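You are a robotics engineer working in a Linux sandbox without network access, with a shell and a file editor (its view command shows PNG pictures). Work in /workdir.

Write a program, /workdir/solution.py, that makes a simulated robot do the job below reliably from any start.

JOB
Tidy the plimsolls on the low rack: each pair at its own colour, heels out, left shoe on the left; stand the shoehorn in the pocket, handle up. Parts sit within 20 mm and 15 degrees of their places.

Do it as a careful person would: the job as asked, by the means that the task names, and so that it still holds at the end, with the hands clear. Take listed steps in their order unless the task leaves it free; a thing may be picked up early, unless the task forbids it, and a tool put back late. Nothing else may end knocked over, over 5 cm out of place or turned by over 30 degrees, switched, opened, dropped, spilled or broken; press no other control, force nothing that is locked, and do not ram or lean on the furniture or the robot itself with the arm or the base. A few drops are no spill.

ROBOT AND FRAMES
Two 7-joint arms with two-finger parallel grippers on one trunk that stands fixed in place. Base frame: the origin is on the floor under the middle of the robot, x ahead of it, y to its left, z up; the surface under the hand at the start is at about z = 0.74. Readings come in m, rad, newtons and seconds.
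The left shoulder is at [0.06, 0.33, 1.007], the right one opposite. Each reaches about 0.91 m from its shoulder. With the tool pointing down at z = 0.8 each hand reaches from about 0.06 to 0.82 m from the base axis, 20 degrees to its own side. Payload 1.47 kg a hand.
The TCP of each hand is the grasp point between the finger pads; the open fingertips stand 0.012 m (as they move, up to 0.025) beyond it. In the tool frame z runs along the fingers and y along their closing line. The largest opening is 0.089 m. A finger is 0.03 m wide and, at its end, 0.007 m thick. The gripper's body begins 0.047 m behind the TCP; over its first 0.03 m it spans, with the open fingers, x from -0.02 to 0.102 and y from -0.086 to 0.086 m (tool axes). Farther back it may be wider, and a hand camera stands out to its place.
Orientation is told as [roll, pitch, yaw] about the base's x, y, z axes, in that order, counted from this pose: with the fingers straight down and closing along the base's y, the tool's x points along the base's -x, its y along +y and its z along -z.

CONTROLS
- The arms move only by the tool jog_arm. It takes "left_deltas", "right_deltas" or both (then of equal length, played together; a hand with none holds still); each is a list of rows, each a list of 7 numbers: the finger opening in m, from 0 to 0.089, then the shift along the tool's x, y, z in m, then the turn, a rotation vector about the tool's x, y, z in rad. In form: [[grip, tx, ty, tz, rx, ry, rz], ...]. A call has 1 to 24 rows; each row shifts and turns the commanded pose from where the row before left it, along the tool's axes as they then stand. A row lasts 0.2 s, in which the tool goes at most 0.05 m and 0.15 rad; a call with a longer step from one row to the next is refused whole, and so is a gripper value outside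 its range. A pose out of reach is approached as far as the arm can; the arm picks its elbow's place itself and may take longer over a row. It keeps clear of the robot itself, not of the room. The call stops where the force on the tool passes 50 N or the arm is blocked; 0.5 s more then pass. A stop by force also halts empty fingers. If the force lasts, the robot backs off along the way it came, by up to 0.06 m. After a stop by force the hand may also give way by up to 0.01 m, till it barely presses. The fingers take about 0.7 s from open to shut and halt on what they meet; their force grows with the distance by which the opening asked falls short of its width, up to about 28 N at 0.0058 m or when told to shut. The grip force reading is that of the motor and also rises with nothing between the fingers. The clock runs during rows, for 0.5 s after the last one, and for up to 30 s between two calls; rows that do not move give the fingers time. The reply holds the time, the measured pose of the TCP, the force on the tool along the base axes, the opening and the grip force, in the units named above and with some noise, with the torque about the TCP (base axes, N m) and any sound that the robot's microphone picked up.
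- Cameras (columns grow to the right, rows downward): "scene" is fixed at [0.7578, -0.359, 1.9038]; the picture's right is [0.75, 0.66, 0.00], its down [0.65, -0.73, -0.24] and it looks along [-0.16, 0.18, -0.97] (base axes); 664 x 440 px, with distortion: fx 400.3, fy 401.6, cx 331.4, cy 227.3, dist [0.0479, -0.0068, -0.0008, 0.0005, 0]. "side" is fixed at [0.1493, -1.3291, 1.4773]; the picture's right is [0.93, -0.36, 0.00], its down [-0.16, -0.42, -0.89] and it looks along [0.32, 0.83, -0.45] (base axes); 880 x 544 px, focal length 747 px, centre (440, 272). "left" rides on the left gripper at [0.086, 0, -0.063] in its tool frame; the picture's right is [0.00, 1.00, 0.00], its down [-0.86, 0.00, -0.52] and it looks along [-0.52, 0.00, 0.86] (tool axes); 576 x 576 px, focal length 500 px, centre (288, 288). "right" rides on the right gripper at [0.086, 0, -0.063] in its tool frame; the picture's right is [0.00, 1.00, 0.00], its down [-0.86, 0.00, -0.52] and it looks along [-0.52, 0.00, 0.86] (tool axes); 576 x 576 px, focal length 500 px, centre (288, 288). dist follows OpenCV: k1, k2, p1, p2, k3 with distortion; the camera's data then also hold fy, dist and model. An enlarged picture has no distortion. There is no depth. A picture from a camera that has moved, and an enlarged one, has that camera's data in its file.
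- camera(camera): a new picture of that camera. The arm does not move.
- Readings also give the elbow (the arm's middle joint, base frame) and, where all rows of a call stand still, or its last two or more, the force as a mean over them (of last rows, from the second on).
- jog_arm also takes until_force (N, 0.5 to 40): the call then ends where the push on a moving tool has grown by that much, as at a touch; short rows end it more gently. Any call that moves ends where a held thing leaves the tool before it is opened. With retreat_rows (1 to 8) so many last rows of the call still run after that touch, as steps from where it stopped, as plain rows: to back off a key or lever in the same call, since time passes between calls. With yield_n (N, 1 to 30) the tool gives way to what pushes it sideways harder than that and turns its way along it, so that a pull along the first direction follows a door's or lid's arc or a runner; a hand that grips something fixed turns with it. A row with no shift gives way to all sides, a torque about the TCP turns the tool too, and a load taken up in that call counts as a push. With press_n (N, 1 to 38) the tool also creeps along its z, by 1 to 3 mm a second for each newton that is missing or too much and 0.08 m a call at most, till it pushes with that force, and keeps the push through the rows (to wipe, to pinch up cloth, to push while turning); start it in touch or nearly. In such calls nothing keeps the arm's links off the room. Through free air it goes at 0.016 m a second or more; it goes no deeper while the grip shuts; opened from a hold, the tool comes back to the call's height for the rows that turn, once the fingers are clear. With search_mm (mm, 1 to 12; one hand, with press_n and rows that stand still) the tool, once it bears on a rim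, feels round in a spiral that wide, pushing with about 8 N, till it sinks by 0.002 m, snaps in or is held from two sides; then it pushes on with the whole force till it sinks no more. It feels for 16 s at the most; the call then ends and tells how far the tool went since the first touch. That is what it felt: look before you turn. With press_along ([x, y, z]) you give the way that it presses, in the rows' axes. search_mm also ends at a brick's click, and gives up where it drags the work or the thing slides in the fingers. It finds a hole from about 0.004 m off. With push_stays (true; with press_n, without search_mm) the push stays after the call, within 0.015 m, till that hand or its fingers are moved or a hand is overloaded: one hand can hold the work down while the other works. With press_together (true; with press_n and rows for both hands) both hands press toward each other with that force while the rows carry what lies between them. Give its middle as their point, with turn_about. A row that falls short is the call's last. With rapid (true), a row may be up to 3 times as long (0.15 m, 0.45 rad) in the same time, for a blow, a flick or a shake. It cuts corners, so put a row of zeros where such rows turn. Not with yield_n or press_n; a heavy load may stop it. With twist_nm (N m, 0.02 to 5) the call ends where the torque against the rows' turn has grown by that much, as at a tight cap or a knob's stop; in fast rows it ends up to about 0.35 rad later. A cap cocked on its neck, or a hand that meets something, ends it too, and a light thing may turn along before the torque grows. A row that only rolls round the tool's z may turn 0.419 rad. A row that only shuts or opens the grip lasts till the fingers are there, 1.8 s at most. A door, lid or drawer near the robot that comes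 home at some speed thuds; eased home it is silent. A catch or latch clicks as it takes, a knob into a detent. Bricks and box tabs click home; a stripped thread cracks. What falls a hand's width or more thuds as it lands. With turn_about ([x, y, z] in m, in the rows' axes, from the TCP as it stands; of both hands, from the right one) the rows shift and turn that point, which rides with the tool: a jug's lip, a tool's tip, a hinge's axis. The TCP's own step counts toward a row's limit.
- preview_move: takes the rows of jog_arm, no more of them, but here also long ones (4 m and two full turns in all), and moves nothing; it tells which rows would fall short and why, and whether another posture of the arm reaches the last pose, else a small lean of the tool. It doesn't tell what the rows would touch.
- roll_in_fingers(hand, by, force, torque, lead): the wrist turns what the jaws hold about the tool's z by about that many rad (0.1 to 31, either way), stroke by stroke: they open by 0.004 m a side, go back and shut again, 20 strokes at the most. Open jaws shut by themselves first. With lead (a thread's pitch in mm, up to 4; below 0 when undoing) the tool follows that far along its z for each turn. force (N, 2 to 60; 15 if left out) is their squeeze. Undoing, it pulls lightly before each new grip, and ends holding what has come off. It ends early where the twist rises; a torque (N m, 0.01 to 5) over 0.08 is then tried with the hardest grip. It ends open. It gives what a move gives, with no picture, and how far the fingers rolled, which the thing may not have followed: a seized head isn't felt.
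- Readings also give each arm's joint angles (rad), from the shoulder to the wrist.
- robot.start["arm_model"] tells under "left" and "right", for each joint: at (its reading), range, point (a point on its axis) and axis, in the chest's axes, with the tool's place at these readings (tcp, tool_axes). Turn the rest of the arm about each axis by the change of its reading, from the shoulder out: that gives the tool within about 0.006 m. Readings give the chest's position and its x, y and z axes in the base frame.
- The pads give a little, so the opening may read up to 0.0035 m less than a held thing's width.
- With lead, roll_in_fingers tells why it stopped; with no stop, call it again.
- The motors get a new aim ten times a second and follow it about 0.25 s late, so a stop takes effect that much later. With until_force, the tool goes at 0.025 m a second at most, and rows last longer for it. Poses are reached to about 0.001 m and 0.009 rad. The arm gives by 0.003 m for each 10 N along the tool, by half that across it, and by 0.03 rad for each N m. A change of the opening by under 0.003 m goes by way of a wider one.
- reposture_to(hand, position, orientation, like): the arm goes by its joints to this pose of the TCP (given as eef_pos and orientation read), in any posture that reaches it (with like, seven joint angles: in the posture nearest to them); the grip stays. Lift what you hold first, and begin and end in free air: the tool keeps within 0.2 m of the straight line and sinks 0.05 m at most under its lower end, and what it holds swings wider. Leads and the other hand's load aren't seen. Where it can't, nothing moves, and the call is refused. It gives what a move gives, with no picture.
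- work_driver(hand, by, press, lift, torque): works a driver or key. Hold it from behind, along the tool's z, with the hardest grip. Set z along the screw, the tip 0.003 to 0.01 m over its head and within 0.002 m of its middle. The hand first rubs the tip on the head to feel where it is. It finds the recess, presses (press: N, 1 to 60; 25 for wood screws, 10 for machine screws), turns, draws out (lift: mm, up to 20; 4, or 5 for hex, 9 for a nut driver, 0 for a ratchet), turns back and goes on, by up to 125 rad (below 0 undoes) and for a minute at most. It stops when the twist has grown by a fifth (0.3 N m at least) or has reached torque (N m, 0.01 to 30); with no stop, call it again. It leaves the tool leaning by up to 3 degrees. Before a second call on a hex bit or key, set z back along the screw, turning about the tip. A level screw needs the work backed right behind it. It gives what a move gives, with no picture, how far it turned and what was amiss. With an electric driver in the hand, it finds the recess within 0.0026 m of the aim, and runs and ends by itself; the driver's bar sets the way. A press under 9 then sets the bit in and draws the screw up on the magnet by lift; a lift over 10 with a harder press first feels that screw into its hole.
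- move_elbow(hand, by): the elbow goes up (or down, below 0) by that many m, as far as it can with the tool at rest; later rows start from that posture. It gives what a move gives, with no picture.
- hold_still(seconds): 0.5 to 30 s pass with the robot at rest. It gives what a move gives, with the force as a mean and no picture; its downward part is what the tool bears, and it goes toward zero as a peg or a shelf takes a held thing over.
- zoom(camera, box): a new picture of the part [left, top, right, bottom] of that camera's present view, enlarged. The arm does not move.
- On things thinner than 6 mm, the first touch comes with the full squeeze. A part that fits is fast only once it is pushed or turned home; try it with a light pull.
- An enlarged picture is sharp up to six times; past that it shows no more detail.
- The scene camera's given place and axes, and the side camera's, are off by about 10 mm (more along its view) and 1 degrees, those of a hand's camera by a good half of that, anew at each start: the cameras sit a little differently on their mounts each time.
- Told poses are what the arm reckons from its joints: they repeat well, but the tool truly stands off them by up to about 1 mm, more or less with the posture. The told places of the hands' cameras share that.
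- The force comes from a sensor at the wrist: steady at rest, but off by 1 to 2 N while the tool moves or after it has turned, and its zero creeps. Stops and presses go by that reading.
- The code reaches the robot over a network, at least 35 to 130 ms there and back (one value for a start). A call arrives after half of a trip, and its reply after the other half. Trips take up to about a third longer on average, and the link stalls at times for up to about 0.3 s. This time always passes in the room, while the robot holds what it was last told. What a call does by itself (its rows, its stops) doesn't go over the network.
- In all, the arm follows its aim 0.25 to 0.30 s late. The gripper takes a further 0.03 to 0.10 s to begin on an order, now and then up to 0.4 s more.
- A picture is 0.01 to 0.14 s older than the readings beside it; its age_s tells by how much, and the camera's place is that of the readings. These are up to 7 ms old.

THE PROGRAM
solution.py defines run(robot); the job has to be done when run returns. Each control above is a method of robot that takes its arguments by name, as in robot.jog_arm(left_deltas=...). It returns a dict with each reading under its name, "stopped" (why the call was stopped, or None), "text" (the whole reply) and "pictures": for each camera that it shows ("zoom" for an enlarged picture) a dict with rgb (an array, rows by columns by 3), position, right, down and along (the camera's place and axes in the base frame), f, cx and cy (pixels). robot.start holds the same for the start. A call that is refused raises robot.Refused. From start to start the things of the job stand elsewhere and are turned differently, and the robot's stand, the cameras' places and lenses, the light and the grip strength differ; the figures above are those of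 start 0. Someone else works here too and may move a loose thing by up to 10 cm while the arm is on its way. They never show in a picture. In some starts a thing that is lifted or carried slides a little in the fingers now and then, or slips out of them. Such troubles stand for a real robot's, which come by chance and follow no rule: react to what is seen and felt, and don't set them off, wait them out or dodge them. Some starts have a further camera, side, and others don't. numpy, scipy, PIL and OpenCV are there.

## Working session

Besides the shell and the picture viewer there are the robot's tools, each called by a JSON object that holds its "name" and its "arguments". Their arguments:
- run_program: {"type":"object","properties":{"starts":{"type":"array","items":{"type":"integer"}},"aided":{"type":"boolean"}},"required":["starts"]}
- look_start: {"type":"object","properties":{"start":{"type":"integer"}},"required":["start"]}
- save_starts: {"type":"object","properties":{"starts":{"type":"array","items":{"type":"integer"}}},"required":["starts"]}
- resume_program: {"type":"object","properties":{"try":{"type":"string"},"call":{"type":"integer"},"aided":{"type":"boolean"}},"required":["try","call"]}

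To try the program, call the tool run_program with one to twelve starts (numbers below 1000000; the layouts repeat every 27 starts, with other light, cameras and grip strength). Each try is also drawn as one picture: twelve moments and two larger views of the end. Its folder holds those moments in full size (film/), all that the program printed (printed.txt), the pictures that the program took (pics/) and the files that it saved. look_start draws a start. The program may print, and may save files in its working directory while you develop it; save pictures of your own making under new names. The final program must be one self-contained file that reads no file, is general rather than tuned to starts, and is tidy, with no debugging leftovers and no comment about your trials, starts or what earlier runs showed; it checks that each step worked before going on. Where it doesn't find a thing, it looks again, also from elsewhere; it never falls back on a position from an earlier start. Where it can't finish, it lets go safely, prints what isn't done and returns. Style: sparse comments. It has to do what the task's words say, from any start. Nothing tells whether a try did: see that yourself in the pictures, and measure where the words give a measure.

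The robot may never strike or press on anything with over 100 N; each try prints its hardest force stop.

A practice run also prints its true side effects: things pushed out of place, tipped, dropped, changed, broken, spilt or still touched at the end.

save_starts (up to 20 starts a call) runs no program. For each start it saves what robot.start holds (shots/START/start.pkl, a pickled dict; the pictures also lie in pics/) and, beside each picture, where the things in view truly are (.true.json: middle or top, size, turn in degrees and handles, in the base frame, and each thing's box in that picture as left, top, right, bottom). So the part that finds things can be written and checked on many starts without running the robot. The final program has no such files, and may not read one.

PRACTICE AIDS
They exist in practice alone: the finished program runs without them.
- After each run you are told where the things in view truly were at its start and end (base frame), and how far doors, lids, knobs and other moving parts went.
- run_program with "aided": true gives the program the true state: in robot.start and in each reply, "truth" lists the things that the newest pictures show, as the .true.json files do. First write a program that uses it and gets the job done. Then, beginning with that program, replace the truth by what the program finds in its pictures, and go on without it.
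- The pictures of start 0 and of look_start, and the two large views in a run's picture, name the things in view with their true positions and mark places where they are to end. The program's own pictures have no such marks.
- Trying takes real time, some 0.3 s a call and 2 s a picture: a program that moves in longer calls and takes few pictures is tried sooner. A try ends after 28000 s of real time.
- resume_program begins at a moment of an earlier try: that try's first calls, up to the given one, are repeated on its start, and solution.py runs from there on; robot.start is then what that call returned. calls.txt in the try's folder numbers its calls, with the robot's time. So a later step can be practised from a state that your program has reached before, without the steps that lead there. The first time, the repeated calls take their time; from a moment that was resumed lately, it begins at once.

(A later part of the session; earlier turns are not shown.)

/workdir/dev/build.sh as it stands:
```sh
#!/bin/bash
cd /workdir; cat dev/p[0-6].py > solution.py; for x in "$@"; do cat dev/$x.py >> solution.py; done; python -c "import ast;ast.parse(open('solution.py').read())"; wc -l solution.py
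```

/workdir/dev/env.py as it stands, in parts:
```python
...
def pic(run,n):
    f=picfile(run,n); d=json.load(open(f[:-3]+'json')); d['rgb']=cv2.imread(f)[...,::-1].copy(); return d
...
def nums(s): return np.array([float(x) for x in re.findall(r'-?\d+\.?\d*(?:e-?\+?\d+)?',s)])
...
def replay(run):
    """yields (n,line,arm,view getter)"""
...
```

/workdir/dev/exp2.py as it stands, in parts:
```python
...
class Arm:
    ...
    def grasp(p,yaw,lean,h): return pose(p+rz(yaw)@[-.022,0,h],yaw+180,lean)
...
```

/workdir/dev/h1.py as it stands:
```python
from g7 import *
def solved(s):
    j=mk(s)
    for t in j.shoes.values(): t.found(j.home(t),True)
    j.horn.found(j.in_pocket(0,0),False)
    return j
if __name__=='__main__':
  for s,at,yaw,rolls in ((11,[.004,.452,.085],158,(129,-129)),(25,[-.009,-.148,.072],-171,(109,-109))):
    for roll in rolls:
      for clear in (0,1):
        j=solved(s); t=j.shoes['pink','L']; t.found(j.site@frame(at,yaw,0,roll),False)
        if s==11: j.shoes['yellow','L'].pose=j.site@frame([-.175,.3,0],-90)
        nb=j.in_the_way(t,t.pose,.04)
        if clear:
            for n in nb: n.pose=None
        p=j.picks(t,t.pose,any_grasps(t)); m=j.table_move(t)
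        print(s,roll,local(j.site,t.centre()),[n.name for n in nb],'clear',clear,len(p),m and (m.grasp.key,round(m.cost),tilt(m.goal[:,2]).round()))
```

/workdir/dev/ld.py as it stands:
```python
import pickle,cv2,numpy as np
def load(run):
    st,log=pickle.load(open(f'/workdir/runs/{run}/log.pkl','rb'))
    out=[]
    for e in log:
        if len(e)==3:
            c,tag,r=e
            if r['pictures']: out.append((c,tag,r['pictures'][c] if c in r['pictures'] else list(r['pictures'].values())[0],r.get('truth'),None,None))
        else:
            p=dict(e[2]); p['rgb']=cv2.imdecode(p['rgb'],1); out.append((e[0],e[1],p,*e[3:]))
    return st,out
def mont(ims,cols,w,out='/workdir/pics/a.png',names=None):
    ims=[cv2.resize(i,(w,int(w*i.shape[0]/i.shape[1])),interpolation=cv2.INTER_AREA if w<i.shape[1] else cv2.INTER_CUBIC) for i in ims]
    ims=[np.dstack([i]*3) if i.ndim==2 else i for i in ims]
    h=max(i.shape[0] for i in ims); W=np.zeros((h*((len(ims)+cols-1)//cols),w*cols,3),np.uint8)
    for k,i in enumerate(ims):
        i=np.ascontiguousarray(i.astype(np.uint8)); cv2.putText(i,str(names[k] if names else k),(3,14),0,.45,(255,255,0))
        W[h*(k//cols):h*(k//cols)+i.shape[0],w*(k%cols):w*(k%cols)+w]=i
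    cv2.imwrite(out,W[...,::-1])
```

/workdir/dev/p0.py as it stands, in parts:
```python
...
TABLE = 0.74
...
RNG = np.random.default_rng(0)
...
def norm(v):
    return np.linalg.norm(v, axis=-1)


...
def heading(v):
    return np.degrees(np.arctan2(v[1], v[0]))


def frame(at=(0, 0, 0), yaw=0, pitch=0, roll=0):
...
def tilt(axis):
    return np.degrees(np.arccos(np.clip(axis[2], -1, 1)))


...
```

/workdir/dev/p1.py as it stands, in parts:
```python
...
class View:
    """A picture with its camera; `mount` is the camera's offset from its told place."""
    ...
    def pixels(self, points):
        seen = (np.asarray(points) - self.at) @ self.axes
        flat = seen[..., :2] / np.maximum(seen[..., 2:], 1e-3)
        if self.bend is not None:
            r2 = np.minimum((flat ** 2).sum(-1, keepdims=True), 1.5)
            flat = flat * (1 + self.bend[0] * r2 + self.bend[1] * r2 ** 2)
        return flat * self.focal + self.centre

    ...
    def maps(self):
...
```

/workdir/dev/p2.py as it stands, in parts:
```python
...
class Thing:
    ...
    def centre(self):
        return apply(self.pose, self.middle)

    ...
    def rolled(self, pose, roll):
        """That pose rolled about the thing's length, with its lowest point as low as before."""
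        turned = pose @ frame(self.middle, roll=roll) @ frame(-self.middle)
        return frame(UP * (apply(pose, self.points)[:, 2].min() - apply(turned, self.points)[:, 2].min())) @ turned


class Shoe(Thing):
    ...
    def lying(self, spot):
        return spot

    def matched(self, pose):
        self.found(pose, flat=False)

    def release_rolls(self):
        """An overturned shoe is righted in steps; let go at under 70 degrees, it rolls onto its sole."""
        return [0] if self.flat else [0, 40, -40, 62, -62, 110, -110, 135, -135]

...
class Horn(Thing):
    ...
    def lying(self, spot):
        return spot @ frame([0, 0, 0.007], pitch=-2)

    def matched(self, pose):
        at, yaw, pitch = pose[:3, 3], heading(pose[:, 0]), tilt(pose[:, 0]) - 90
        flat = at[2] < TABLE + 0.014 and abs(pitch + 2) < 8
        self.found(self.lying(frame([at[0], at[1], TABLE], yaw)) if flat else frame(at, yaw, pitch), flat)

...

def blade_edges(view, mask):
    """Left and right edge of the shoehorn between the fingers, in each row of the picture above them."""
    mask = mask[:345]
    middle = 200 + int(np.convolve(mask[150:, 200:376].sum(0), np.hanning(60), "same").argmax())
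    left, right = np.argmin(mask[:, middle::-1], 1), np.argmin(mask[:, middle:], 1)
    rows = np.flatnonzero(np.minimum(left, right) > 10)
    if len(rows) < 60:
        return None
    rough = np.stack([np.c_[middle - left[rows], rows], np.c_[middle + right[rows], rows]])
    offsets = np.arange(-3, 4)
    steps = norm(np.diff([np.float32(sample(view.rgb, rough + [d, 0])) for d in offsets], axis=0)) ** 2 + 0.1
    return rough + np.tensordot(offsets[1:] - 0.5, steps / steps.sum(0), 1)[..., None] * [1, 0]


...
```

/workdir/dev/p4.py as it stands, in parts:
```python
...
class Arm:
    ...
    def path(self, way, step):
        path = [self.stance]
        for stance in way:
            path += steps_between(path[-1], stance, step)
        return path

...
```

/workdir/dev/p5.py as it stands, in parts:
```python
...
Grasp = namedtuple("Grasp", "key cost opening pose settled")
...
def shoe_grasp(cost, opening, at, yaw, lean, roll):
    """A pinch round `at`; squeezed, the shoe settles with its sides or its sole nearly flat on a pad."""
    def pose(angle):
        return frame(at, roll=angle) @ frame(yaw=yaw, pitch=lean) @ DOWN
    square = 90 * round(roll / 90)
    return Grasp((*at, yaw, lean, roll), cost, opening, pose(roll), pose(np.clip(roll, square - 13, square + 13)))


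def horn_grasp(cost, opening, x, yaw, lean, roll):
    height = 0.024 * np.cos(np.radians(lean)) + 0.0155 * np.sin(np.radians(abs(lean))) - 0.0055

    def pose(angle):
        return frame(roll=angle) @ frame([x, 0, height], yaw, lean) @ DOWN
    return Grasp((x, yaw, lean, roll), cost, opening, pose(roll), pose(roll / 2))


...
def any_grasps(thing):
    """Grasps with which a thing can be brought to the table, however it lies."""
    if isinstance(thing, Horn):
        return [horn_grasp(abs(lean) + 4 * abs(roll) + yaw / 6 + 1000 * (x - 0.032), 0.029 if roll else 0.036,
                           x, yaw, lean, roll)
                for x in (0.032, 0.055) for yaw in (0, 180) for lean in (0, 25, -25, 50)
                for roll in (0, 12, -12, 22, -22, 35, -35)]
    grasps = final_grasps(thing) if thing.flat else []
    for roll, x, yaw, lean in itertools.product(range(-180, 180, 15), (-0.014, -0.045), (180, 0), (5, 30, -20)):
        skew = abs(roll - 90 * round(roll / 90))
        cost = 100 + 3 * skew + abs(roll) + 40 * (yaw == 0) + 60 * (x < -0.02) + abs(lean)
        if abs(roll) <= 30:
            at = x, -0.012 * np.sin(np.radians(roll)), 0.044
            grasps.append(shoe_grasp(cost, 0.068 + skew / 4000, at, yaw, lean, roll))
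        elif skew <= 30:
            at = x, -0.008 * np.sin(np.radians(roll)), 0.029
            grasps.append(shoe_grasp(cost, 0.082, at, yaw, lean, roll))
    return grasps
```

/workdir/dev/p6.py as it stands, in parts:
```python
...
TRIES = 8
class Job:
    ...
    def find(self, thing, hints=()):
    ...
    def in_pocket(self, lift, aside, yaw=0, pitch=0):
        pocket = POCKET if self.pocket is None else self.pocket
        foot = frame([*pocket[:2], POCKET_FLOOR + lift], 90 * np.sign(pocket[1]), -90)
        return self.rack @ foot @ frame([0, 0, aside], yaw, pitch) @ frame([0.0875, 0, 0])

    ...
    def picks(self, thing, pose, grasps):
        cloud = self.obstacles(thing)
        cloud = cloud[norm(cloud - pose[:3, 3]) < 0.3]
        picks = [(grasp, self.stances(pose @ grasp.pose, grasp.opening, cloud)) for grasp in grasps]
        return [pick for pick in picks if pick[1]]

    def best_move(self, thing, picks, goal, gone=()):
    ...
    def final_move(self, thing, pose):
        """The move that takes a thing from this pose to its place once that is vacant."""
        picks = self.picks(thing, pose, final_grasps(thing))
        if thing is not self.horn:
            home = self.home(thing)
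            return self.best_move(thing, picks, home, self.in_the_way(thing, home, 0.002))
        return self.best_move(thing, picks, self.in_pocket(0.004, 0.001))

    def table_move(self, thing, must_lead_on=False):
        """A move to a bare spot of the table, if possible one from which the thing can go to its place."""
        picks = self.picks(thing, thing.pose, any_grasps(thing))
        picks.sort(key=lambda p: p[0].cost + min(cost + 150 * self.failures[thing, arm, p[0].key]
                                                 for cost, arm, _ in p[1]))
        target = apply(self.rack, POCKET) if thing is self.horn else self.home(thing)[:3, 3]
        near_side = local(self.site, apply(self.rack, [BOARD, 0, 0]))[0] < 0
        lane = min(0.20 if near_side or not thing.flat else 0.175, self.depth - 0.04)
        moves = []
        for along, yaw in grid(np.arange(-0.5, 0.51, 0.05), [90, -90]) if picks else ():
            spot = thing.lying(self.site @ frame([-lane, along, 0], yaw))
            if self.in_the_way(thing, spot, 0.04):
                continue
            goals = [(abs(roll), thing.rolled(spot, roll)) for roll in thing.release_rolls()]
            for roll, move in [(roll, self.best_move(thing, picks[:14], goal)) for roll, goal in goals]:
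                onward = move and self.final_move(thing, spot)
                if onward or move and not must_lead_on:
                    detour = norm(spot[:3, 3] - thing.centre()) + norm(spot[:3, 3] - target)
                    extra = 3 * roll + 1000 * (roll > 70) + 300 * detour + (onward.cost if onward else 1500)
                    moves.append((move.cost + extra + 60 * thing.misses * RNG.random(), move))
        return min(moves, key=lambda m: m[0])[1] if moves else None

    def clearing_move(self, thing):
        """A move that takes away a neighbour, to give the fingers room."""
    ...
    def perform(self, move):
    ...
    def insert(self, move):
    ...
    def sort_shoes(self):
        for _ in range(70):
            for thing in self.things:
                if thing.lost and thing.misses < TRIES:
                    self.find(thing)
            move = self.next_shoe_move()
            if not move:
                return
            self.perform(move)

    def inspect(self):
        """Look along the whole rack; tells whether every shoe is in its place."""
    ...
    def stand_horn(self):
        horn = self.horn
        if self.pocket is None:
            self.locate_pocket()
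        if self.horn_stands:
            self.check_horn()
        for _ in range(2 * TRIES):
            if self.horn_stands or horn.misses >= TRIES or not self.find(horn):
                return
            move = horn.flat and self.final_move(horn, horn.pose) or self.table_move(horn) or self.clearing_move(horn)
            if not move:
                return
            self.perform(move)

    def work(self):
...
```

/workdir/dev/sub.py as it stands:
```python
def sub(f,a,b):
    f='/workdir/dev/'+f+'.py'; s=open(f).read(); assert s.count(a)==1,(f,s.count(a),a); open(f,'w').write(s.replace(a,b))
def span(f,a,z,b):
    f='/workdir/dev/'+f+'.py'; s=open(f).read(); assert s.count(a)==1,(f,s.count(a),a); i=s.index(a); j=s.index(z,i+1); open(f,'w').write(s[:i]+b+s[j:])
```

```bash
cd /workdir && awk '{n=substr($2,2)+0} n>=244 && n<=400' runs/018_start11/trace.txt | sed 's/ j \[[^]]*\]//' | cut -c1-150 | grep -v "w 0.0888\|w 0.0887"; python - <<'E'
import sys; sys.path.insert(0,'/workdir/dev')
from env import *
mont([pic('018_start11',n)['rgb'] for n in (248,256,258,260,297,302,309,313)],4,450)
E
```

```text
 1548 #244   confirm shoehorn True true [0.622, -0.394, 0.838] y-77.0 t11 d[-2.  1. -0.] mid 0.38 max 0.38@84
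 1549 #245     jog_ r 2 [ 0.615 -0.402  0.955] [-162.   52.   -4.] w 0.0288 F [-0.1, -0.1, 0.2] 
 1553 #246     jog_ r 15 [ 0.613 -0.4    0.897] [-161.   52.   -4.] w 0.0288 F [0.2, 0.0, -0.1] 
 1553 #247   confirm shoehorn True true [0.622, -0.394, 0.838] y-77.0 t11 d[-2.  1. -0.] mid 0.31 max 0.37@164
 1554 #248     jog_ r 1 [ 0.613 -0.4    0.897] [-161.   52.   -4.] w 0.0176 F [0.2, -0.3, 0.1] 
 1556 #249     jog_ r 3 [ 0.613 -0.403  0.957] [-161.   52.   -4.] w 0.0176 F [0.3, 0.3, -0.5] 
 1561 #250     jog_ r 21 [ 0.405 -0.35   0.944] [ 92. -23.  -7.] w 0.0176 F [0.0, 0.0, -1.0] 
 1562 #251     jog_ r 5 [ 0.411 -0.352  0.837] [ 92. -23.  -6.] w 0.0176 F [0.1, -0.2, -0.4] 
 1566 #252     jog_ r 16 [ 0.411 -0.351  0.775] [ 92. -23.  -7.] w 0.0176 F [-0.5, -0.1, 1.0] stopped in row 15 (right hand): the force on the tool ch
 1567 #253     jog_ r 1 [ 0.412 -0.35   0.775] [ 92. -23.  -7.] w 0.0291 F [-0.1, -0.1, 0.0] 
 1568 #254     jog_ r 3 [ 0.405 -0.351  0.834] [ 92. -23.  -7.] w 0.0291 F [-0.2, 0.2, -0.3] 
 1568 #254   set shoehorn True lost [-0.     0.     0.003] y-0 t0 1 d[-208.   98.  -88.]
 1578 #260   search shoehorn [ 0.414 -0.296  0.8  ] [ 0.414 -0.296  0.753] y-90 t91 0.67
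 1578 #260 find shoehorn True flat [-0.2   -0.449  0.007] y-90 t2 0.0 t93 d[ 1.  2. -9.]
 1578 #260 MOVE shoehorn right [ 0.058  0.    48.     0.   ] cost 252 [-0.2   -0.449  0.007] y-90 t2 -> [-0.    -0.548  0.103] y-90 t90 real 622
 1581 #262     jog_ r 5 [ 0.413 -0.353  0.944] [-90.  46.  -0.] w 0.04 F [0.1, -0.2, 0.2] 
 1581 #263 !!   confirm shoehorn False true [0.413, -0.298, 0.756] y180.0 t93 d[ 1.  2. -9.] mid 0.31 max 0.31@85
 1581 #263 !! pick failed shoehorn
 1584 #264     jog_ r 9 [ 0.299 -0.499  1.06 ] [-96.  -0.   0.] w 0.04 F [0.1, 0.0, -0.2] 
 1586 #265     repo r 0 [ 0.3  -0.5   1.06] [-128.    0.   -0.] w 0.04 F [0.4, 0.8, -0.1] 
 1594 #271   search shoehorn [ 0.414 -0.296  0.8  ] [ 0.414 -0.3    0.768] y-91 t90 0.62
 1594 #271 !! find shoehorn True askew [-0.2   -0.453  0.028] y-90 t16 0.0 t93 d[ 1. -2. 12.]
 1594 #271 MOVE shoehorn right [0.032 0.    0.    0.   ] cost 237 [-0.2   -0.453  0.028] y-90 t16 -> [-0.2   -0.5    0.007] y-90 t2 real 640
 1606 #275     jog_ r 24 [ 0.41  -0.343  0.95 ] [-99.  15.   0.] w 0.0355 F [-0.1, -0.1, 0.0] 
 1607 #276     jog_ r 2 [ 0.414 -0.336  0.944] [-91.  16.   0.] w 0.0355 F [-0.3, -0.1, 0.1] 
 1607 #277 !!   confirm shoehorn False true [0.413, -0.298, 0.756] y180.0 t93 d[ 1. -2. 12.] mid 0.30 max 0.32@83
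 1607 #277 !! pick failed shoehorn
 1609 #278     jog_ r 5 [ 0.414 -0.281  1.015] [-90.  15.  -0.] w 0.0883 F [-0.1, -0.3, -0.3] 
 1613 #280     jog_ r 12 [ 0.433 -0.3    1.014] [179.  15.  -0.] w 0.0883 F [0.3, 0.0, -0.3] 
 1616 #282     jog_ r 12 [ 0.414 -0.32   1.015] [89. 15.  0.] w 0.0883 F [-0.2, 0.1, 0.2] 
 1616 #283   search shoehorn [ 0.414 -0.3    0.8  ] [ 0.414 -0.296  0.754] y-90 t89 0.67
 1616 #283 find shoehorn True flat [-0.2   -0.449  0.007] y-89 t2 0.0 t93 d[ 1.  2. -9.]
 1616 #283 MOVE shoehorn right [ 0.058  0.    42.     0.   ] cost 356 [-0.2   -0.449  0.007] y-89 t2 -> [-0.    -0.548  0.103] y-90 t90 real 658
 1623 #285     jog_ r 23 [ 0.414 -0.352  0.944] [-90.  40.   0.] w 0.0344 F [-0.4, -0.3, -0.2] 
 1623 #286 !!   confirm shoehorn False true [0.413, -0.298, 0.756] y180.0 t93 d[ 1.  2. -9.] mid 0.31 max 0.31@85
 1623 #286 !! pick failed shoehorn
 1625 #287     jog_ r 8 [ 0.3   -0.5    1.062] [-98.  -0.  -0.] w 0.0344 F [0.1, -0.1, 0.1] 
 1627 #288     repo r 0 [ 0.3  -0.5   1.06] [-134.   -0.    0.] w 0.0344 F [0.0, 0.0, 0.2] 
 1636 #294   search shoehorn [ 0.414 -0.296  0.8  ] [ 0.414 -0.297  0.753] y-90 t90 0.67
 1636 #294 find shoehorn True flat [-0.2   -0.45   0.007] y-90 t2 0.0 t93 d[ 1.  1. -9.]
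 1636 #294 MOVE shoehorn right [ 0.058  0.    54.     0.   ] cost 396 [-0.2   -0.45   0.007] y-90 t2 -> [-0.    -0.548  0.103] y-90 t90 real 679
 1647 #298     jog_ r 24 [ 0.405 -0.364  0.953] [-106.   48.   -0.] w 0.0336 F [-0.1, -0.2, 0.1] 
 1648 #299     jog_ r 3 [ 0.413 -0.354  0.944] [-91.  52.  -0.] w 0.0336 F [-0.3, 0.1, -0.3] 
 1648 #300   confirm shoehorn True true [0.413, -0.298, 0.756] y180.0 t93 d[ 1.  1. -9.] mid 0.29 max 0.32@85
 1650 #301     jog_ r 4 [ 0.413 -0.354  0.83 ] [-91.  52.  -0.] w 0.0336 F [-0.2, -0.1, -0.1] 
 1654 #302     jog_ r 17 [ 0.414 -0.356  0.767] [-90.  52.   0.] w 0.0339 F [-0.1, -0.5, 0.3] stopped in row 17 (right hand): the force on the tool ch
 1655 #303     jog_ r 1 [ 0.414 -0.356  0.768] [-90.  52.  -0.] w 0.0336 F [-0.2, 0.1, 0.1] 
 1655 #304   confirm shoehorn True true [0.413, -0.298, 0.756] y180.0 t93 d[ 1.  1. -9.] mid 0.36 max 0.36@84
 1657 #305     jog_ r 1 [ 0.414 -0.356  0.768] [-90.  52.  -0.] w 0.0176 F [-0.2, 0.1, 0.3] 
 1658 #306     jog_ r 3 [ 0.414 -0.356  0.828] [-90.  52.  -0.] w 0.0176 F [-0.2, 0.1, -0.5] 
 1661 #307     jog_ r 9 [ 0.463 -0.374  0.989] [-90.  26.   0.] w 0.0176 F [-0.2, 0.2, -0.4] 
 1664 #308     jog_ r 11 [ 0.613 -0.377  1.035] [-91. -36.  -0.] w 0.0176 F [0.2, 0.1, -0.4] 
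 1664 #309 !!   regauge True [-0.001  0.    -0.002] y0 t3 true [0.612, -0.387, 0.977] y179.0 t5 d[  0. -11.  -2.]
 1666 #310     jog_ r 1 [ 0.614 -0.378  1.029] [-91. -33.   1.] w 0.0176 F [0.1, 0.3, -0.3] 
 1667 #311     jog_ r 20 [ 0.613 -0.38   1.012] [-90. -34.  -0.] w 0.0176 F [-0.1, 0.4, -0.7] stopped in row 3 (right hand): the force on the tool cha
 1668 #312     jog_ r 2 [ 0.613 -0.379  1.039] [-91. -34.  -0.] w 0.0176 F [0.1, 0.2, -0.6] 
 1668 #313   regauge True [0. 0. 0.] y-0 t0 true [0.612, -0.386, 0.98] y179.0 t7 d[ -0. -11.  -2.]
 1670 #314     jog_ r 1 [ 0.614 -0.382  1.03 ] [-91. -34.  -0.] w 0.0176 F [-0.1, -0.2, -0.4] 
 1672 #315     jog_ r 20 [ 0.614 -0.383  1.012] [-90. -34.  -0.] w 0.0176 F [-0.2, -0.2, 0.6] stopped in row 3 (right hand): the force on the tool cha
 1673 #316     jog_ r 2 [ 0.615 -0.382  1.038] [-90. -33.  -0.] w 0.0176 F [0.1, 0.0, -0.6] 
 1673 #317   regauge True [0. 0. 0.] y-0 t0 true [0.614, -0.39, 0.98] y179.0 t8 d[ -0. -10.  -3.]
 1674 #318     jog_ r 1 [ 0.613 -0.375  1.03 ] [-91. -34.  -0.] w 0.0176 F [0.0, 0.3, -0.1] 
 1676 #319     jog_ r 20 [ 0.613 -0.375  1.011] [-90. -33.  -0.] w 0.0176 F [0.1, 0.1, 0.8] stopped in row 3 (right hand): the force on the tool chang
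 1677 #320     jog_ r 2 [ 0.613 -0.375  1.039] [-90. -33.  -0.] w 0.0176 F [-0.1, 0.0, -0.5] 
 1677 #321   regauge True [0. 0. 0.] y-0 t0 true [0.613, -0.382, 0.98] y179.0 t8 d[ -0. -11.  -2.]
 1678 #322     jog_ r 1 [ 0.614 -0.386  1.028] [-91. -33.   0.] w 0.0176 F [0.4, 0.9, 0.0] 
 1680 #323     jog_ r 20 [ 0.614 -0.387  1.011] [-91. -33.   0.] w 0.0176 F [-0.3, 0.1, 1.0] stopped in row 3 (right hand): the force on the tool chan
 1681 #324     jog_ r 2 [ 0.614 -0.387  1.038] [-91. -33.   0.] w 0.0176 F [-0.1, 0.1, -0.2] 
 1681 #325   regauge True [0. 0. 0.] y-0 t0 true [0.613, -0.394, 0.98] y179.0 t8 d[  1. -11.  -3.]
 1682 #326     jog_ r 1 [ 0.614 -0.371  1.028] [-91. -34.   0.] w 0.0176 F [-0.5, -0.1, -0.2] 
 1684 #327     jog_ r 20 [ 0.614 -0.371  1.011] [-91. -34.   0.] w 0.0176 F [-0.1, 0.1, 0.3] stopped in row 3 (right hand): the force on the tool chan
 1686 #328     jog_ r 2 [ 0.614 -0.371  1.038] [-91. -34.  -0.] w 0.0176 F [0.1, 0.2, -0.4] 
 1689 #329     jog_ r 15 [ 0.413 -0.354  0.943] [-90.  52.   0.] w 0.0176 F [-0.5, 0.2, -0.2] 
 1691 #330     jog_ r 5 [ 0.414 -0.355  0.836] [-90.  52.   0.] w 0.0176 F [-0.5, -0.2, -0.3] 
 1695 #331     jog_ r 14 [ 0.414 -0.354  0.768] [-90.  52.  -0.] w 0.0176 F [0.2, 0.2, 0.4] stopped in row 14 (right hand): the force on the tool chan
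 1696 #332     jog_ r 1 [ 0.414 -0.354  0.768] [-90.  52.  -0.] w 0.0339 F [0.1, 0.2, 0.0] 
 1697 #333     jog_ r 3 [ 0.414 -0.354  0.828] [-90.  52.  -0.] w 0.0339 F [-0.1, 0.1, -0.3] 
 1700 #334     jog_ r 12 [ 0.3   -0.501  1.059] [-96.   0.  -0.] w 0.0339 F [0.5, 0.5, -0.1] 
 1702 #335     repo r 0 [ 0.301 -0.5    1.061] [-137.   -0.    0.] w 0.0339 F [0.3, 0.1, 0.0] 
 1712 #341   search shoehorn [ 0.414 -0.294  0.8  ] [ 0.415 -0.294  0.753] y-90 t91 0.66
 1712 #341 find shoehorn True flat [-0.199 -0.447  0.007] y-90 t2 0.0 t93 d[ 1.  1. -9.]
 1712 #341 MOVE shoehorn right [ 0.058  0.    48.     0.   ] cost 562 [-0.199 -0.447  0.007] y-90 t2 -> [-0.    -0.548  0.103] y-90 t90 real 777
 1723 #345     jog_ r 24 [ 0.406 -0.362  0.952] [-106.   43.   -0.] w 0.0397 F [0.0, 0.1, -0.4] 
 1725 #346     jog_ r 3 [ 0.414 -0.352  0.944] [-91.  46.  -0.] w 0.0397 F [0.1, 0.2, -0.1] 
 1725 #347   confirm shoehorn True true [0.414, -0.295, 0.756] y180.0 t93 d[ 1.  1. -9.] mid 0.31 max 0.32@85
 1727 #348     jog_ r 4 [ 0.415 -0.35   0.831] [-90.  46.   0.] w 0.0397 F [-0.1, 0.1, -0.3] 
 1731 #349     jog_ r 17 [ 0.415 -0.351  0.767] [-90.  46.   0.] w 0.0397 F [0.1, -0.1, 0.6] stopped in row 17 (right hand): the force on the tool cha
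 1732 #350     jog_ r 1 [ 0.415 -0.351  0.769] [-90.  46.   0.] w 0.0397 F [-0.2, -0.2, 0.1] 
 1732 #351   confirm shoehorn True true [0.414, -0.295, 0.756] y180.0 t93 d[ 1.  1. -9.] mid 0.35 max 0.36@81
 1733 #352     jog_ r 1 [ 0.415 -0.351  0.769] [-90.  46.   0.] w 0.0176 F [0.0, 0.0, 0.3] 
 1735 #353     jog_ r 3 [ 0.414 -0.35   0.828] [-90.  46.   0.] w 0.0176 F [-0.2, 0.0, -0.2] 
 1737 #354     jog_ r 8 [ 0.464 -0.374  0.983] [-91.  23.  -0.] w 0.0176 F [0.0, 0.1, -0.2] 
 1741 #355     jog_ r 11 [ 0.613 -0.375  1.035] [-91. -42.   0.] w 0.0176 F [0.0, 0.2, 0.0] 
 1741 #356 !!   regauge True [-0.002  0.    -0.005] y-0 t6 true [0.612, -0.386, 0.98] y179.0 t5 d[  0. -13.  -4.]
 1742 #357     jog_ r 1 [ 0.614 -0.379  1.03 ] [-90. -37.   0.] w 0.0173 F [-0.3, 0.0, -0.6] 
 1744 #358     jog_ r 20 [ 0.614 -0.378  1.006] [-90. -37.  -1.] w 0.0173 F [-0.2, 0.1, 0.2] stopped in row 4 (right hand): the force on the tool chan
 1745 #359     jog_ r 2 [ 0.613 -0.378  1.039] [-90. -37.  -0.] w 0.0173 F [0.0, 0.2, -0.2] 
 1745 #360 !!   regauge True [0.003 0.    0.002] y-0 t2 true [0.612, -0.382, 0.985] y175.0 t10 d[  0. -13.  -4.]
 1746 #361     jog_ r 1 [ 0.614 -0.382  1.026] [-90. -38.   0.] w 0.0173 F [0.3, 0.2, 0.1] 
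 1748 #362     jog_ r 20 [ 0.614 -0.383  1.007] [-91. -39.   0.] w 0.0173 F [0.0, -1.0, 1.2] stopped in row 3 (right hand): the force on the tool chan
 1749 #363     jog_ r 2 [ 0.614 -0.383  1.035] [-91. -38.  -0.] w 0.0173 F [0.0, 0.1, -0.3] 
 1749 #364   regauge True [ 0.  0. -0.] y0 t0 true [0.613, -0.389, 0.981] y175.0 t8 d[  0. -12.  -4.]
 1751 #365     jog_ r 1 [ 0.615 -0.375  1.027] [-90. -39.  -0.] w 0.0173 F [0.1, 0.0, -0.3] 
 1753 #366     jog_ r 20 [ 0.614 -0.374  1.005] [-90. -39.  -0.] w 0.0173 F [0.1, -0.2, 0.2] stopped in row 3 (right hand): the force on the tool chan
 1754 #367     jog_ r 2 [ 0.614 -0.375  1.036] [-90. -39.  -0.] w 0.0173 F [0.2, 0.3, -0.5] 
 1754 #368   regauge True [ 0.  0. -0.] y0 t0 true [0.613, -0.381, 0.982] y175.0 t8 d[  0. -13.  -4.]
 1755 #369     jog_ r 1 [ 0.613 -0.386  1.026] [-90. -38.   0.] w 0.0173 F [-0.1, 0.3, -0.4] 
 1757 #370     jog_ r 20 [ 0.613 -0.387  1.006] [-90. -38.   0.] w 0.0173 F [-0.1, 0.0, 0.7] stopped in row 3 (right hand): the force on the tool chan
 1758 #371     jog_ r 2 [ 0.613 -0.386  1.035] [-90. -39.  -0.] w 0.0173 F [0.0, -0.1, -0.1] 
 1758 #372   regauge True [ 0.  0. -0.] y0 t0 true [0.612, -0.392, 0.982] y175.0 t8 d[  0. -13.  -4.]
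 1759 #373     jog_ r 1 [ 0.614 -0.37   1.026] [-90. -38.  -0.] w 0.0173 F [0.1, -0.5, -0.7] 
 1761 #374     jog_ r 20 [ 0.615 -0.371  1.004] [-90. -38.  -0.] w 0.0173 F [-0.3, -0.1, 0.0] stopped in row 4 (right hand): the force on the tool cha
 1762 #375     jog_ r 2 [ 0.614 -0.37   1.036] [-90. -38.  -0.] w 0.0173 F [0.2, -0.1, -0.7] 
 1766 #376     jog_ r 15 [ 0.415 -0.351  0.943] [-90.  46.   0.] w 0.0173 F [-0.4, 0.2, -0.4] 
 1768 #377     jog_ r 5 [ 0.415 -0.351  0.835] [-90.  46.   0.] w 0.0173 F [0.1, 0.1, -0.5] 
 1771 #378     jog_ r 14 [ 0.414 -0.352  0.769] [-90.  46.   0.] w 0.0173 F [0.2, 0.0, -0.3] 
 1772 #379     jog_ r 1 [ 0.414 -0.353  0.769] [-90.  46.   0.] w 0.04 F [0.3, 0.0, -0.2] 
 1773 #380     jog_ r 3 [ 0.414 -0.352  0.829] [-90.  46.   0.] w 0.0397 F [0.2, 0.1, 0.1] 
 1776 #381     jog_ r 11 [ 0.301 -0.5    1.061] [-96.   0.   0.] w 0.04 F [0.4, 0.0, 0.1] 
 1779 #382     repo r 0 [ 0.3  -0.5   1.06] [-138.    0.    0.] w 0.04 F [0.3, 0.1, 0.2] 
 1794 #392 INSPECT TrueTraceback (most recent call last):
  File "<stdin>", line 3, in <module>
  File "/workdir/dev/env.py", line 20, in pic
    f=picfile(run,n); d=json.load(open(f[:-3]+'json')); d['rgb']=cv2.imread(f)[...,::-1].copy(); return d
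  File "/workdir/dev/env.py", line 17, in picfile
    assert len(fs)==len(calls),(len(fs),len(calls))
           ^^^^^^^^^^^^^^^^^^^
AssertionError: (141, 328)
```

View /workdir/pics/a.png

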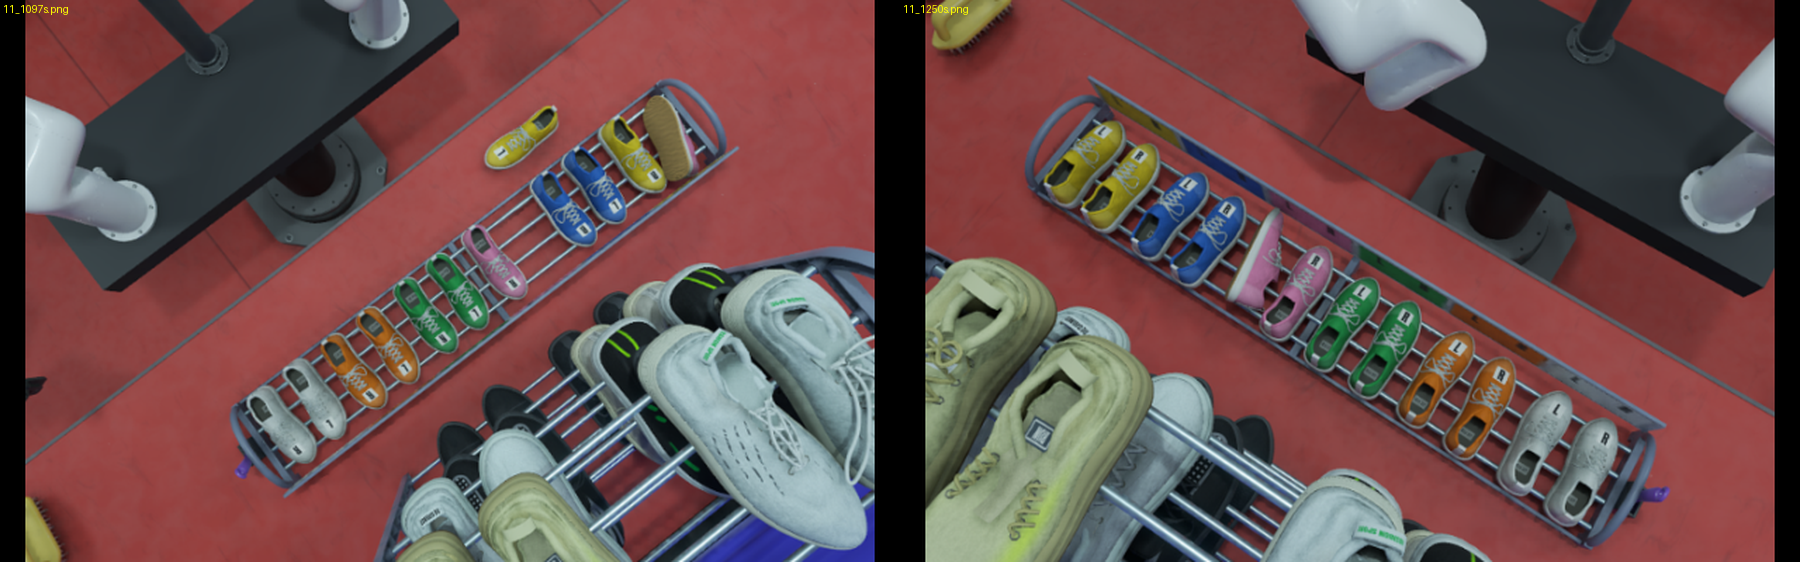

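```bash
cd /workdir && grep -h "search shoehorn" runs/01[2-4]_*/trace.txt | awk '{print $(NF-1)}' | sort | uniq -c | tr '\n' ';'; python - <<'E'
import sys; sys.path.insert(0,'dev')
from sub import *
span('p2','''        at, yaw, pitch = pose[:3, 3], heading''','''def blade_edges''','''        flat = pose[2, 3] < TABLE + 0.014 and abs(tilt(pose[:, 0]) - 88) < 8 and abs(pose[2, 2]) > 0.5
        self.found(self.lying(frame([*pose[:2, 3], TABLE], heading(pose[:, 0]))) if flat else pose, flat)

    def release_rolls(self):
        return {0: 0} if self.flat else {0: 0, 180: 0, 55: 150, -55: 150, 125: 150, -125: 150}


''')
sub('p2','''        """An overturned shoe is righted in steps; let go at under 70 degrees, it rolls onto its sole."""
        return [0] if self.flat else [0, 40, -40, 62, -62, 110, -110, 135, -135]''','''        """Rolls at which it may be let go, with their costs; from under 70 degrees it rights itself."""
        rolls = [0] if self.flat else [0, 40, -40, 62, -62, 110, -110, 135, -135]
        return {roll: 3 * abs(roll) + 1000 * (abs(roll) > 70) for roll in rolls}''')
span('p6','''            goals = [(abs(roll)''','''        return min(moves, key=lambda m: m[0])''','''            found = [(extra, self.best_move(thing, picks[:14], thing.rolled(spot, roll)))
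                     for roll, extra in thing.release_rolls().items()]
            found = [(move.cost + extra, move) for extra, move in found if move]
            onward = found and self.final_move(thing, spot)
            if onward or not must_lead_on:
                detour = norm(spot[:3, 3] - thing.centre()) + norm(spot[:3, 3] - target)
                extra = 300 * detour + (onward.cost if onward else 1500) + 60 * thing.misses * RNG.random()
                moves += [(cost + extra, move) for cost, move in found]
''')
sub('p5','''    return Grasp((x, yaw, lean, roll), cost, opening, pose(roll), pose(roll / 2))''','''    square = 90 * round(roll / 90)
    return Grasp((x, yaw, lean, roll), cost, opening, pose(roll), pose((roll + square) / 2))''')
sub('p5','''        return [horn_grasp(abs(lean) + 4 * abs(roll) + yaw / 6 + 1000 * (x - 0.032), 0.029 if roll else 0.036,
                           x, yaw, lean, roll)
                for x in (0.032, 0.055) for yaw in (0, 180) for lean in (0, 25, -25, 50)
                for roll in (0, 12, -12, 22, -22, 35, -35)]''','''        return [horn_grasp(abs(lean) + 4 * abs(skew) + yaw / 6 + 1000 * (x - 0.032), 0.029 if skew else 0.036,
                           x, yaw, lean, square + skew)
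                for x in (0.032, 0.055) for yaw in (0, 180) for lean in (0, 25, -25, 50)
                for square in (0, 90, 180, 270) for skew in (0, 12, -12, 22, -22, 35, -35)]''')
span('p6','''        for _ in range(2 * TRIES):
            if self.horn_stands''','''            if not move:
                return
            self.perform(move)

    def work''','''        for _ in range(2 * TRIES):
            if self.horn_stands or horn.misses >= TRIES or not self.find(horn):
                return
            if tilt(horn.pose[:, 0]) < 15 and norm(horn.centre() - self.in_pocket(0, 0)[:3, 3]) < 0.011:
                self.horn_stands = True
                return
            move = horn.flat and self.final_move(horn, horn.pose) or self.table_move(horn) or self.clearing_move(horn)
''')
E
cat > dev/h4.py <<'E'
from h1 import *
for s,P in ((11,frame([-.2,-.45,.016],-90,2,90)),(11,frame([-.2,.1,.016],30,2,-90)),(25,frame([-.16,.1,.016],100,2,-90)),(3,frame([0,.1,.11],70,5,10)),(3,frame([0,.1,.11],70,5,170)),(3,frame([0,.086,.065],0,0,80)),(3,frame([-.11,.086,.05],10,30,20)),(3,frame([-.11,.086,.05],190,-30,20))):
    j=solved(s); h=j.horn; h.matched(j.site@P); t0=time.time(); out=[]
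    for n in range(4):
        m=j.table_move(h) or j.clearing_move(h)
        if not m: break
        out.append((m.thing.name,m.grasp.key,round(m.cost),round(tilt(m.goal[:,2])),m.place[2:].round(3))); m.thing.pose=m.goal
        if m.thing is h: break
    print(h.flat,out,round(time.time()-t0))
E
python dev/h4.py; dev/build.sh dbg; grep -n "^85[0-9] \|^84[4-9] " runs/018_start11/calls.txt; head -3 runs/018_start11/calls.txt; wc -l runs/018_start11/calls.txt
```

```text
      1 t10;      3 t11;      1 t115;      4 t12;      2 t13;      1 t15;      1 t159;      1 t160;      2 t163;      1 t167;      2 t168;      1 t173;      1 t175;      2 t18;      1 t20;      1 t21;      1 t22;      1 t23;      1 t25;      2 t3;      1 t4;      1 t49;      3 t5;      1 t58;      2 t6;      1 t7;      2 t8;      1 t86;      2 t88;      2 t9;      2 t93;      1 t98;False [('shoehorn', (0.032, 0, 0, 270), 86, 125, array([  0.777, 269.423,  -2.   ,  35.   ]))] 3
False [('shoehorn', (0.032, 0, 0, 90), 214, 55, array([  0.777, 269.423,  -2.   ,  35.   ]))] 3
False [('shoehorn', (0.032, 0, 0, 78), 161, 125, array([  0.775,  89.85 ,  -2.   , -41.   ]))] 4
False [('shoehorn', (0.055, 0, -25, -12), 330, 2, array([  0.773, 274.09 , -26.851,  -6.724]))] 3
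False [('shoehorn', (0.055, 0, -25, 180), 267, 178, array([  0.772, 271.252, -27.   ,  -0.   ]))] 2
False [('pink R plimsoll', (-0.012, -0.0045000000000000005, 0.045, 180, 8, 8), 219, 0, array([ 0.785, 90.131,  7.922, -8.078])), ('pink L plimsoll', (-0.012, 0.0045000000000000005, 0.045, 180, 8, -8), 261, 0, array([  0.785, 272.372,   7.922,   8.078])), ('shoehorn', (0.032, 180, 25, 270), 253, 125, array([  0.78 ,  76.076,  22.186, -38.247]))] 11
False [('pink R plimsoll', (-0.014, -0.0025, 0.042, 180, 8, 0), 157, 0, array([ 0.782, 91.252,  8.   ,  0.   ])), ('pink L plimsoll', (-0.014, 0.0025, 0.042, 180, 8, 0), 143, 0, array([ 0.782, 91.252,  8.   ,  0.   ])), ('shoehorn', (0.055, 0, -25, 0), 448, 2, array([  0.772, 271.252, -27.   ,  -0.   ]))] 7
False [('shoehorn', (0.032, 0, 25, 0), 181, 2, array([  0.771, 271.252,  23.   ,   0.   ]))] 2
1532 solution.py
844:844 1567.1 s jog_arm
845:845 1568.3 s jog_arm
846:846 1571.4 s jog_arm
847:847 1571.5 s camera
848:848 1574.7 s jog_arm
849:849 1574.8 s camera
850:850 1578.0 s jog_arm
851:851 1578.1 s camera
852:852 1579.2 s preview_move
853:853 1580.9 s jog_arm
854:854 1581.0 s camera
855:855 1583.6 s jog_arm
856:856 1585.7 s reposture_to
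857:857 1587.9 s jog_arm
858:858 1588.0 s camera
859:859 1591.2 s jog_arm
1 3.3 s jog_arm
2 6.6 s jog_arm
3 6.7 s camera
1020 runs/018_start11/calls.txt
```

```bash
cd /workdir && grep -A1 "search shoehorn.* t\(115\|49\|58\|86\|88\|93\|98\) " runs/01[2-4]_*/trace.txt | cut -c6-170 | grep -v "^$"
```

```text
012_start10/trace.txt:  780 #463   search shoehorn [ 0.691 -0.33   0.8  ] [ 0.679 -0.33   0.838] y156 t88 0.58
012_start10/trace.txt-  780 #463 !! find shoehorn True askew [-0.009 -0.548  0.098] y154 t79 5.0 t12 d[-2. -2.  0.]
012_start10/trace.txt:  885 #519   search shoehorn [ 0.691 -0.33   0.8  ] [ 0.682 -0.335  0.837] y-143 t98 0.62
012_start10/trace.txt-  885 #519 !! find shoehorn True askew [-0.007 -0.554  0.097] y-145 t79 4.0 t11 d[-1.  1. -1.]
012_start25/trace.txt:  771 #441   search shoehorn [0.602 0.41  0.8  ] [0.592 0.409 0.839] y-155 t93 0.57
012_start25/trace.txt-  771 #441 !! find shoehorn True askew [-0.011  0.547  0.099] y-155 t79 y106.0 t11 d[1. 1. 1.]
014_start15/trace.txt: 1062 #644   search shoehorn [ 0.357 -0.227  0.8  ] [ 0.354 -0.242  0.754] y-81 t49 0.73
014_start15/trace.txt- 1062 #644 !! find shoehorn True askew [-0.214 -0.334  0.014] y-84 t5 2.0 t88 d[ 1. -0.  7.]
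014_start15/trace.txt: 1094 #663   search shoehorn [ 0.369 -0.258  0.8  ] [ 0.374 -0.254  0.755] y94 t93 0.71
014_start15/trace.txt- 1094 #663 !! find shoehorn True askew [-0.195 -0.347  0.015] y91 t6 y-10.0 t88 d[5. 4. 8.]
014_start19/trace.txt:  689 #424   search shoehorn [ 0.698 -0.548  0.8  ] [ 0.697 -0.55   0.838] y73 t88 0.52
014_start19/trace.txt-  689 #424 !! find shoehorn True askew [ 0.001 -0.545  0.098] y70 t87 96.0 t3 d[-2.  0. -1.]
014_start19/trace.txt:  715 #439   search shoehorn [ 0.697 -0.55   0.8  ] [ 0.698 -0.551  0.84 ] y102 t86 0.52
014_start19/trace.txt-  715 #439 !! find shoehorn True askew [ 0.002 -0.546  0.1  ] y98 t86 96.0 t3 d[-1. -1.  1.]
014_start24/trace.txt:  904 #546   search shoehorn [ 0.462 -0.197  0.8  ] [ 0.464 -0.198  0.756] y-96 t58 0.7
014_start24/trace.txt-  904 #546 !! find shoehorn True askew [-0.172 -0.351  0.016] y-93 t8 7.0 t88 d[ 3. -2.  9.]
014_start24/trace.txt:  935 #565   search shoehorn [ 0.433 -0.244  0.8  ] [ 0.431 -0.262  0.752] y-93 t115 0.67
014_start24/trace.txt-  935 #565 find shoehorn True flat [-0.201 -0.416  0.007] y-90 t2  t88 d[ -5. -11.   0.]
```

{"name": "resume_program", "arguments": {"try": "018_start11", "call": 850, "aided": true}}

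```text
start 11: the program ran to its end; ended at 1896 s after 178 calls; force stops 0; side effects: none; picture: runs/019_start11/film.png
truly, at the start (base frame, m): low plimsoll rack middle [0.624, 0.139, 0.806], turned -91.0 degrees; yellow plimsoll middle [0.621, 0.276, 0.819], turned 1.0 degrees; yellow plimsoll middle [0.612, -0.24, 0.819], turned 178.0 degrees; blue plimsoll middle [0.616, 0.37, 0.819], turned 179.0 degrees; blue plimsoll middle [0.619, 0.448, 0.819], turned 177.0 degrees; pink plimsoll middle [0.618, 0.622, 0.819], turned -178.0 degrees; pink plimsoll middle [0.616, 0.026, 0.819], turned -2.0 degrees; green plimsoll middle [0.611, -0.318, 0.819], turned -178.0 degrees; green plimsoll middle [0.624, 0.542, 0.819], turned 1.0 degrees; orange plimsoll middle [0.612, -0.146, 0.819], turned 179.0 degrees; orange plimsoll middle [0.615, -0.068, 0.819], turned 177.0 degrees; white plimsoll middle [0.617, 0.106, 0.818], turned 178.0 degrees; white plimsoll middle [0.62, 0.198, 0.819], turned -3.0 degrees; shoehorn middle [0.442, -0.243, 0.747], turned -119.0 degrees
truly, at the end (base frame, m): low plimsoll rack middle [0.624, 0.139, 0.806], turned -91.0 degrees; yellow plimsoll middle [0.621, 0.62, 0.819], turned -1.0 degrees; yellow plimsoll middle [0.621, 0.542, 0.819], turned -1.0 degrees; blue plimsoll middle [0.62, 0.448, 0.819], turned 1.0 degrees; blue plimsoll middle [0.619, 0.369, 0.819], turned -2.0 degrees; pink plimsoll middle [0.618, 0.276, 0.819], turned 1.0 degrees; pink plimsoll middle [0.616, 0.197, 0.819], turned -2.0 degrees; green plimsoll middle [0.616, 0.106, 0.819], turned 1.0 degrees; green plimsoll middle [0.616, 0.026, 0.819], turned -2.0 degrees; orange plimsoll middle [0.615, -0.066, 0.819], turned 1.0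 degrees; orange plimsoll middle [0.615, -0.152, 0.819], turned -1.0 degrees; white plimsoll middle [0.61, -0.241, 0.818], turned -1.0 degrees; white plimsoll middle [0.611, -0.322, 0.819], turned -1.0 degrees; shoehorn middle [0.603, -0.395, 0.838], turned -79.0 degrees
All plimsolls and the shoehorn are in place.
{'straighten': 4, 'moves': 4} real 801 events 7
```

```bash
cd /workdir && grep -h '!!\|MOVE\|search\|find' runs/019_start11/trace.txt | cut -c1-170; cat > dev/h5.py <<'E'
from env import *
ims=[]
for run,N in (('014_start15',644),('014_start15',663),('014_start24',546),('014_start24',565)):
    h=Horn()
    for n,l,arm,gv in replay(run):
        if n==N and 'search' in l: c=nums(l[l.index('] [')+1:])[:3]; break
    for k in (4,2,0):
        v=View(pic(run,N-k),arm.mount); x,y=v.pixels(c).astype(int); sl=np.s_[max(y-150,0):y+150,max(x-150,0):x+150]
        ims+=[cv2.resize(v.rgb[sl],(300,300)),cv2.resize(np.dstack([v.maps['purple']]*3)[sl],(300,300))]
mont(ims,6,260)
E
python dev/h5.py
```

```text
 1639 #38   search shoehorn [ 0.424 -0.331  0.748] [ 0.414 -0.297  0.755] y-90 t89 0.65
 1639 #38 !! find shoehorn True askew [-0.2   -0.449  0.015] y-90 t89 0.0 t93 d[ 1.  0. -1.]
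 1648 #44   search pink L plimsoll [ 0.514 -0.398  0.79 ] [ 0.614 -0.265  0.834] y57 t65 0.36
 1659 #50   search pink L plimsoll [ 0.516 -0.123  0.79 ] [0.417 0.039 0.831] y-16 t112 0.4
 1673 #57   search pink L plimsoll [0.519 0.152 0.79 ] [0.405 0.105 0.774] y80 t110 0.65
 1682 #63   search pink L plimsoll [0.432 0.1   0.763] [0.405 0.105 0.776] y81 t111 0.67
 1682 #63 !! find pink L plimsoll True askew [-0.214 -0.047  0.036] y81 t111 .0 t111 d[-3.  1.  2.]
 1682 #63 MOVE pink L plimsoll left [  -0.014    0.008    0.029  180.       5.    -105.   ] cost 352 [-0.214 -0.047  0.036] y81 t111 -> [-0.226 -0.     0.028] y90 t62 rea
 1702 #73 !!   slide pink L plimsoll 0 43] y91.0 t68 d[-5. -1.  0.]
 1712 #77 !!   set pink L plimsoll True lost [-0.    -0.006 -0.004] y-0 t0 8 d[  34.   -2. -169.]
 1728 #83 !! find pink L plimsoll True flat [-0.25  -0.002  0.   ] y96 t0 97.0 t0 d[-2.  0. -4.]
 1728 #83 MOVE pink L plimsoll left [ -0.014   0.003   0.042 180.      8.      0.   ] cost 140 [-0.25  -0.002  0.   ] y96 t0 -> [-0.002  0.126  0.045] y-0 t0 real 613
 1789 #118   search shoehorn [ 0.414 -0.297  0.8  ] [ 0.414 -0.296  0.753] y-90 t88 0.68
 1789 #118 !! find shoehorn True askew [-0.201 -0.449  0.013] y-90 t88 0.0 t93 d[ 1.  1. -3.]
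 1789 #118 MOVE shoehorn right [  0.032   0.      0.    270.   ] cost 88 [-0.201 -0.449  0.013] y-90 t88 -> [-0.2   -0.5    0.016] y-90 t125 real 681
 1818 #132 !! STOP stopped in row 3 (right hand): the held thing left the tool; the commanded pose is now the
 1830 #140   search shoehorn [ 0.411 -0.347  0.8  ] [ 0.447 -0.369  0.751] y81 t96 0.67
 1839 #146   search shoehorn [ 0.447 -0.369  0.751] [ 0.441 -0.373  0.748] y-100 t50 0.7
 1839 #146 find shoehorn True flat [-0.173 -0.525  0.007] y-100 t2 2.0 t88 d[ 2. -3.  0.]
 1839 #146 MOVE shoehorn right [ 0.058  0.    48.     0.   ] cost 139 [-0.173 -0.525  0.007] y-100 t2 -> [-0.    -0.548  0.103] y-90 t90 real 730
```

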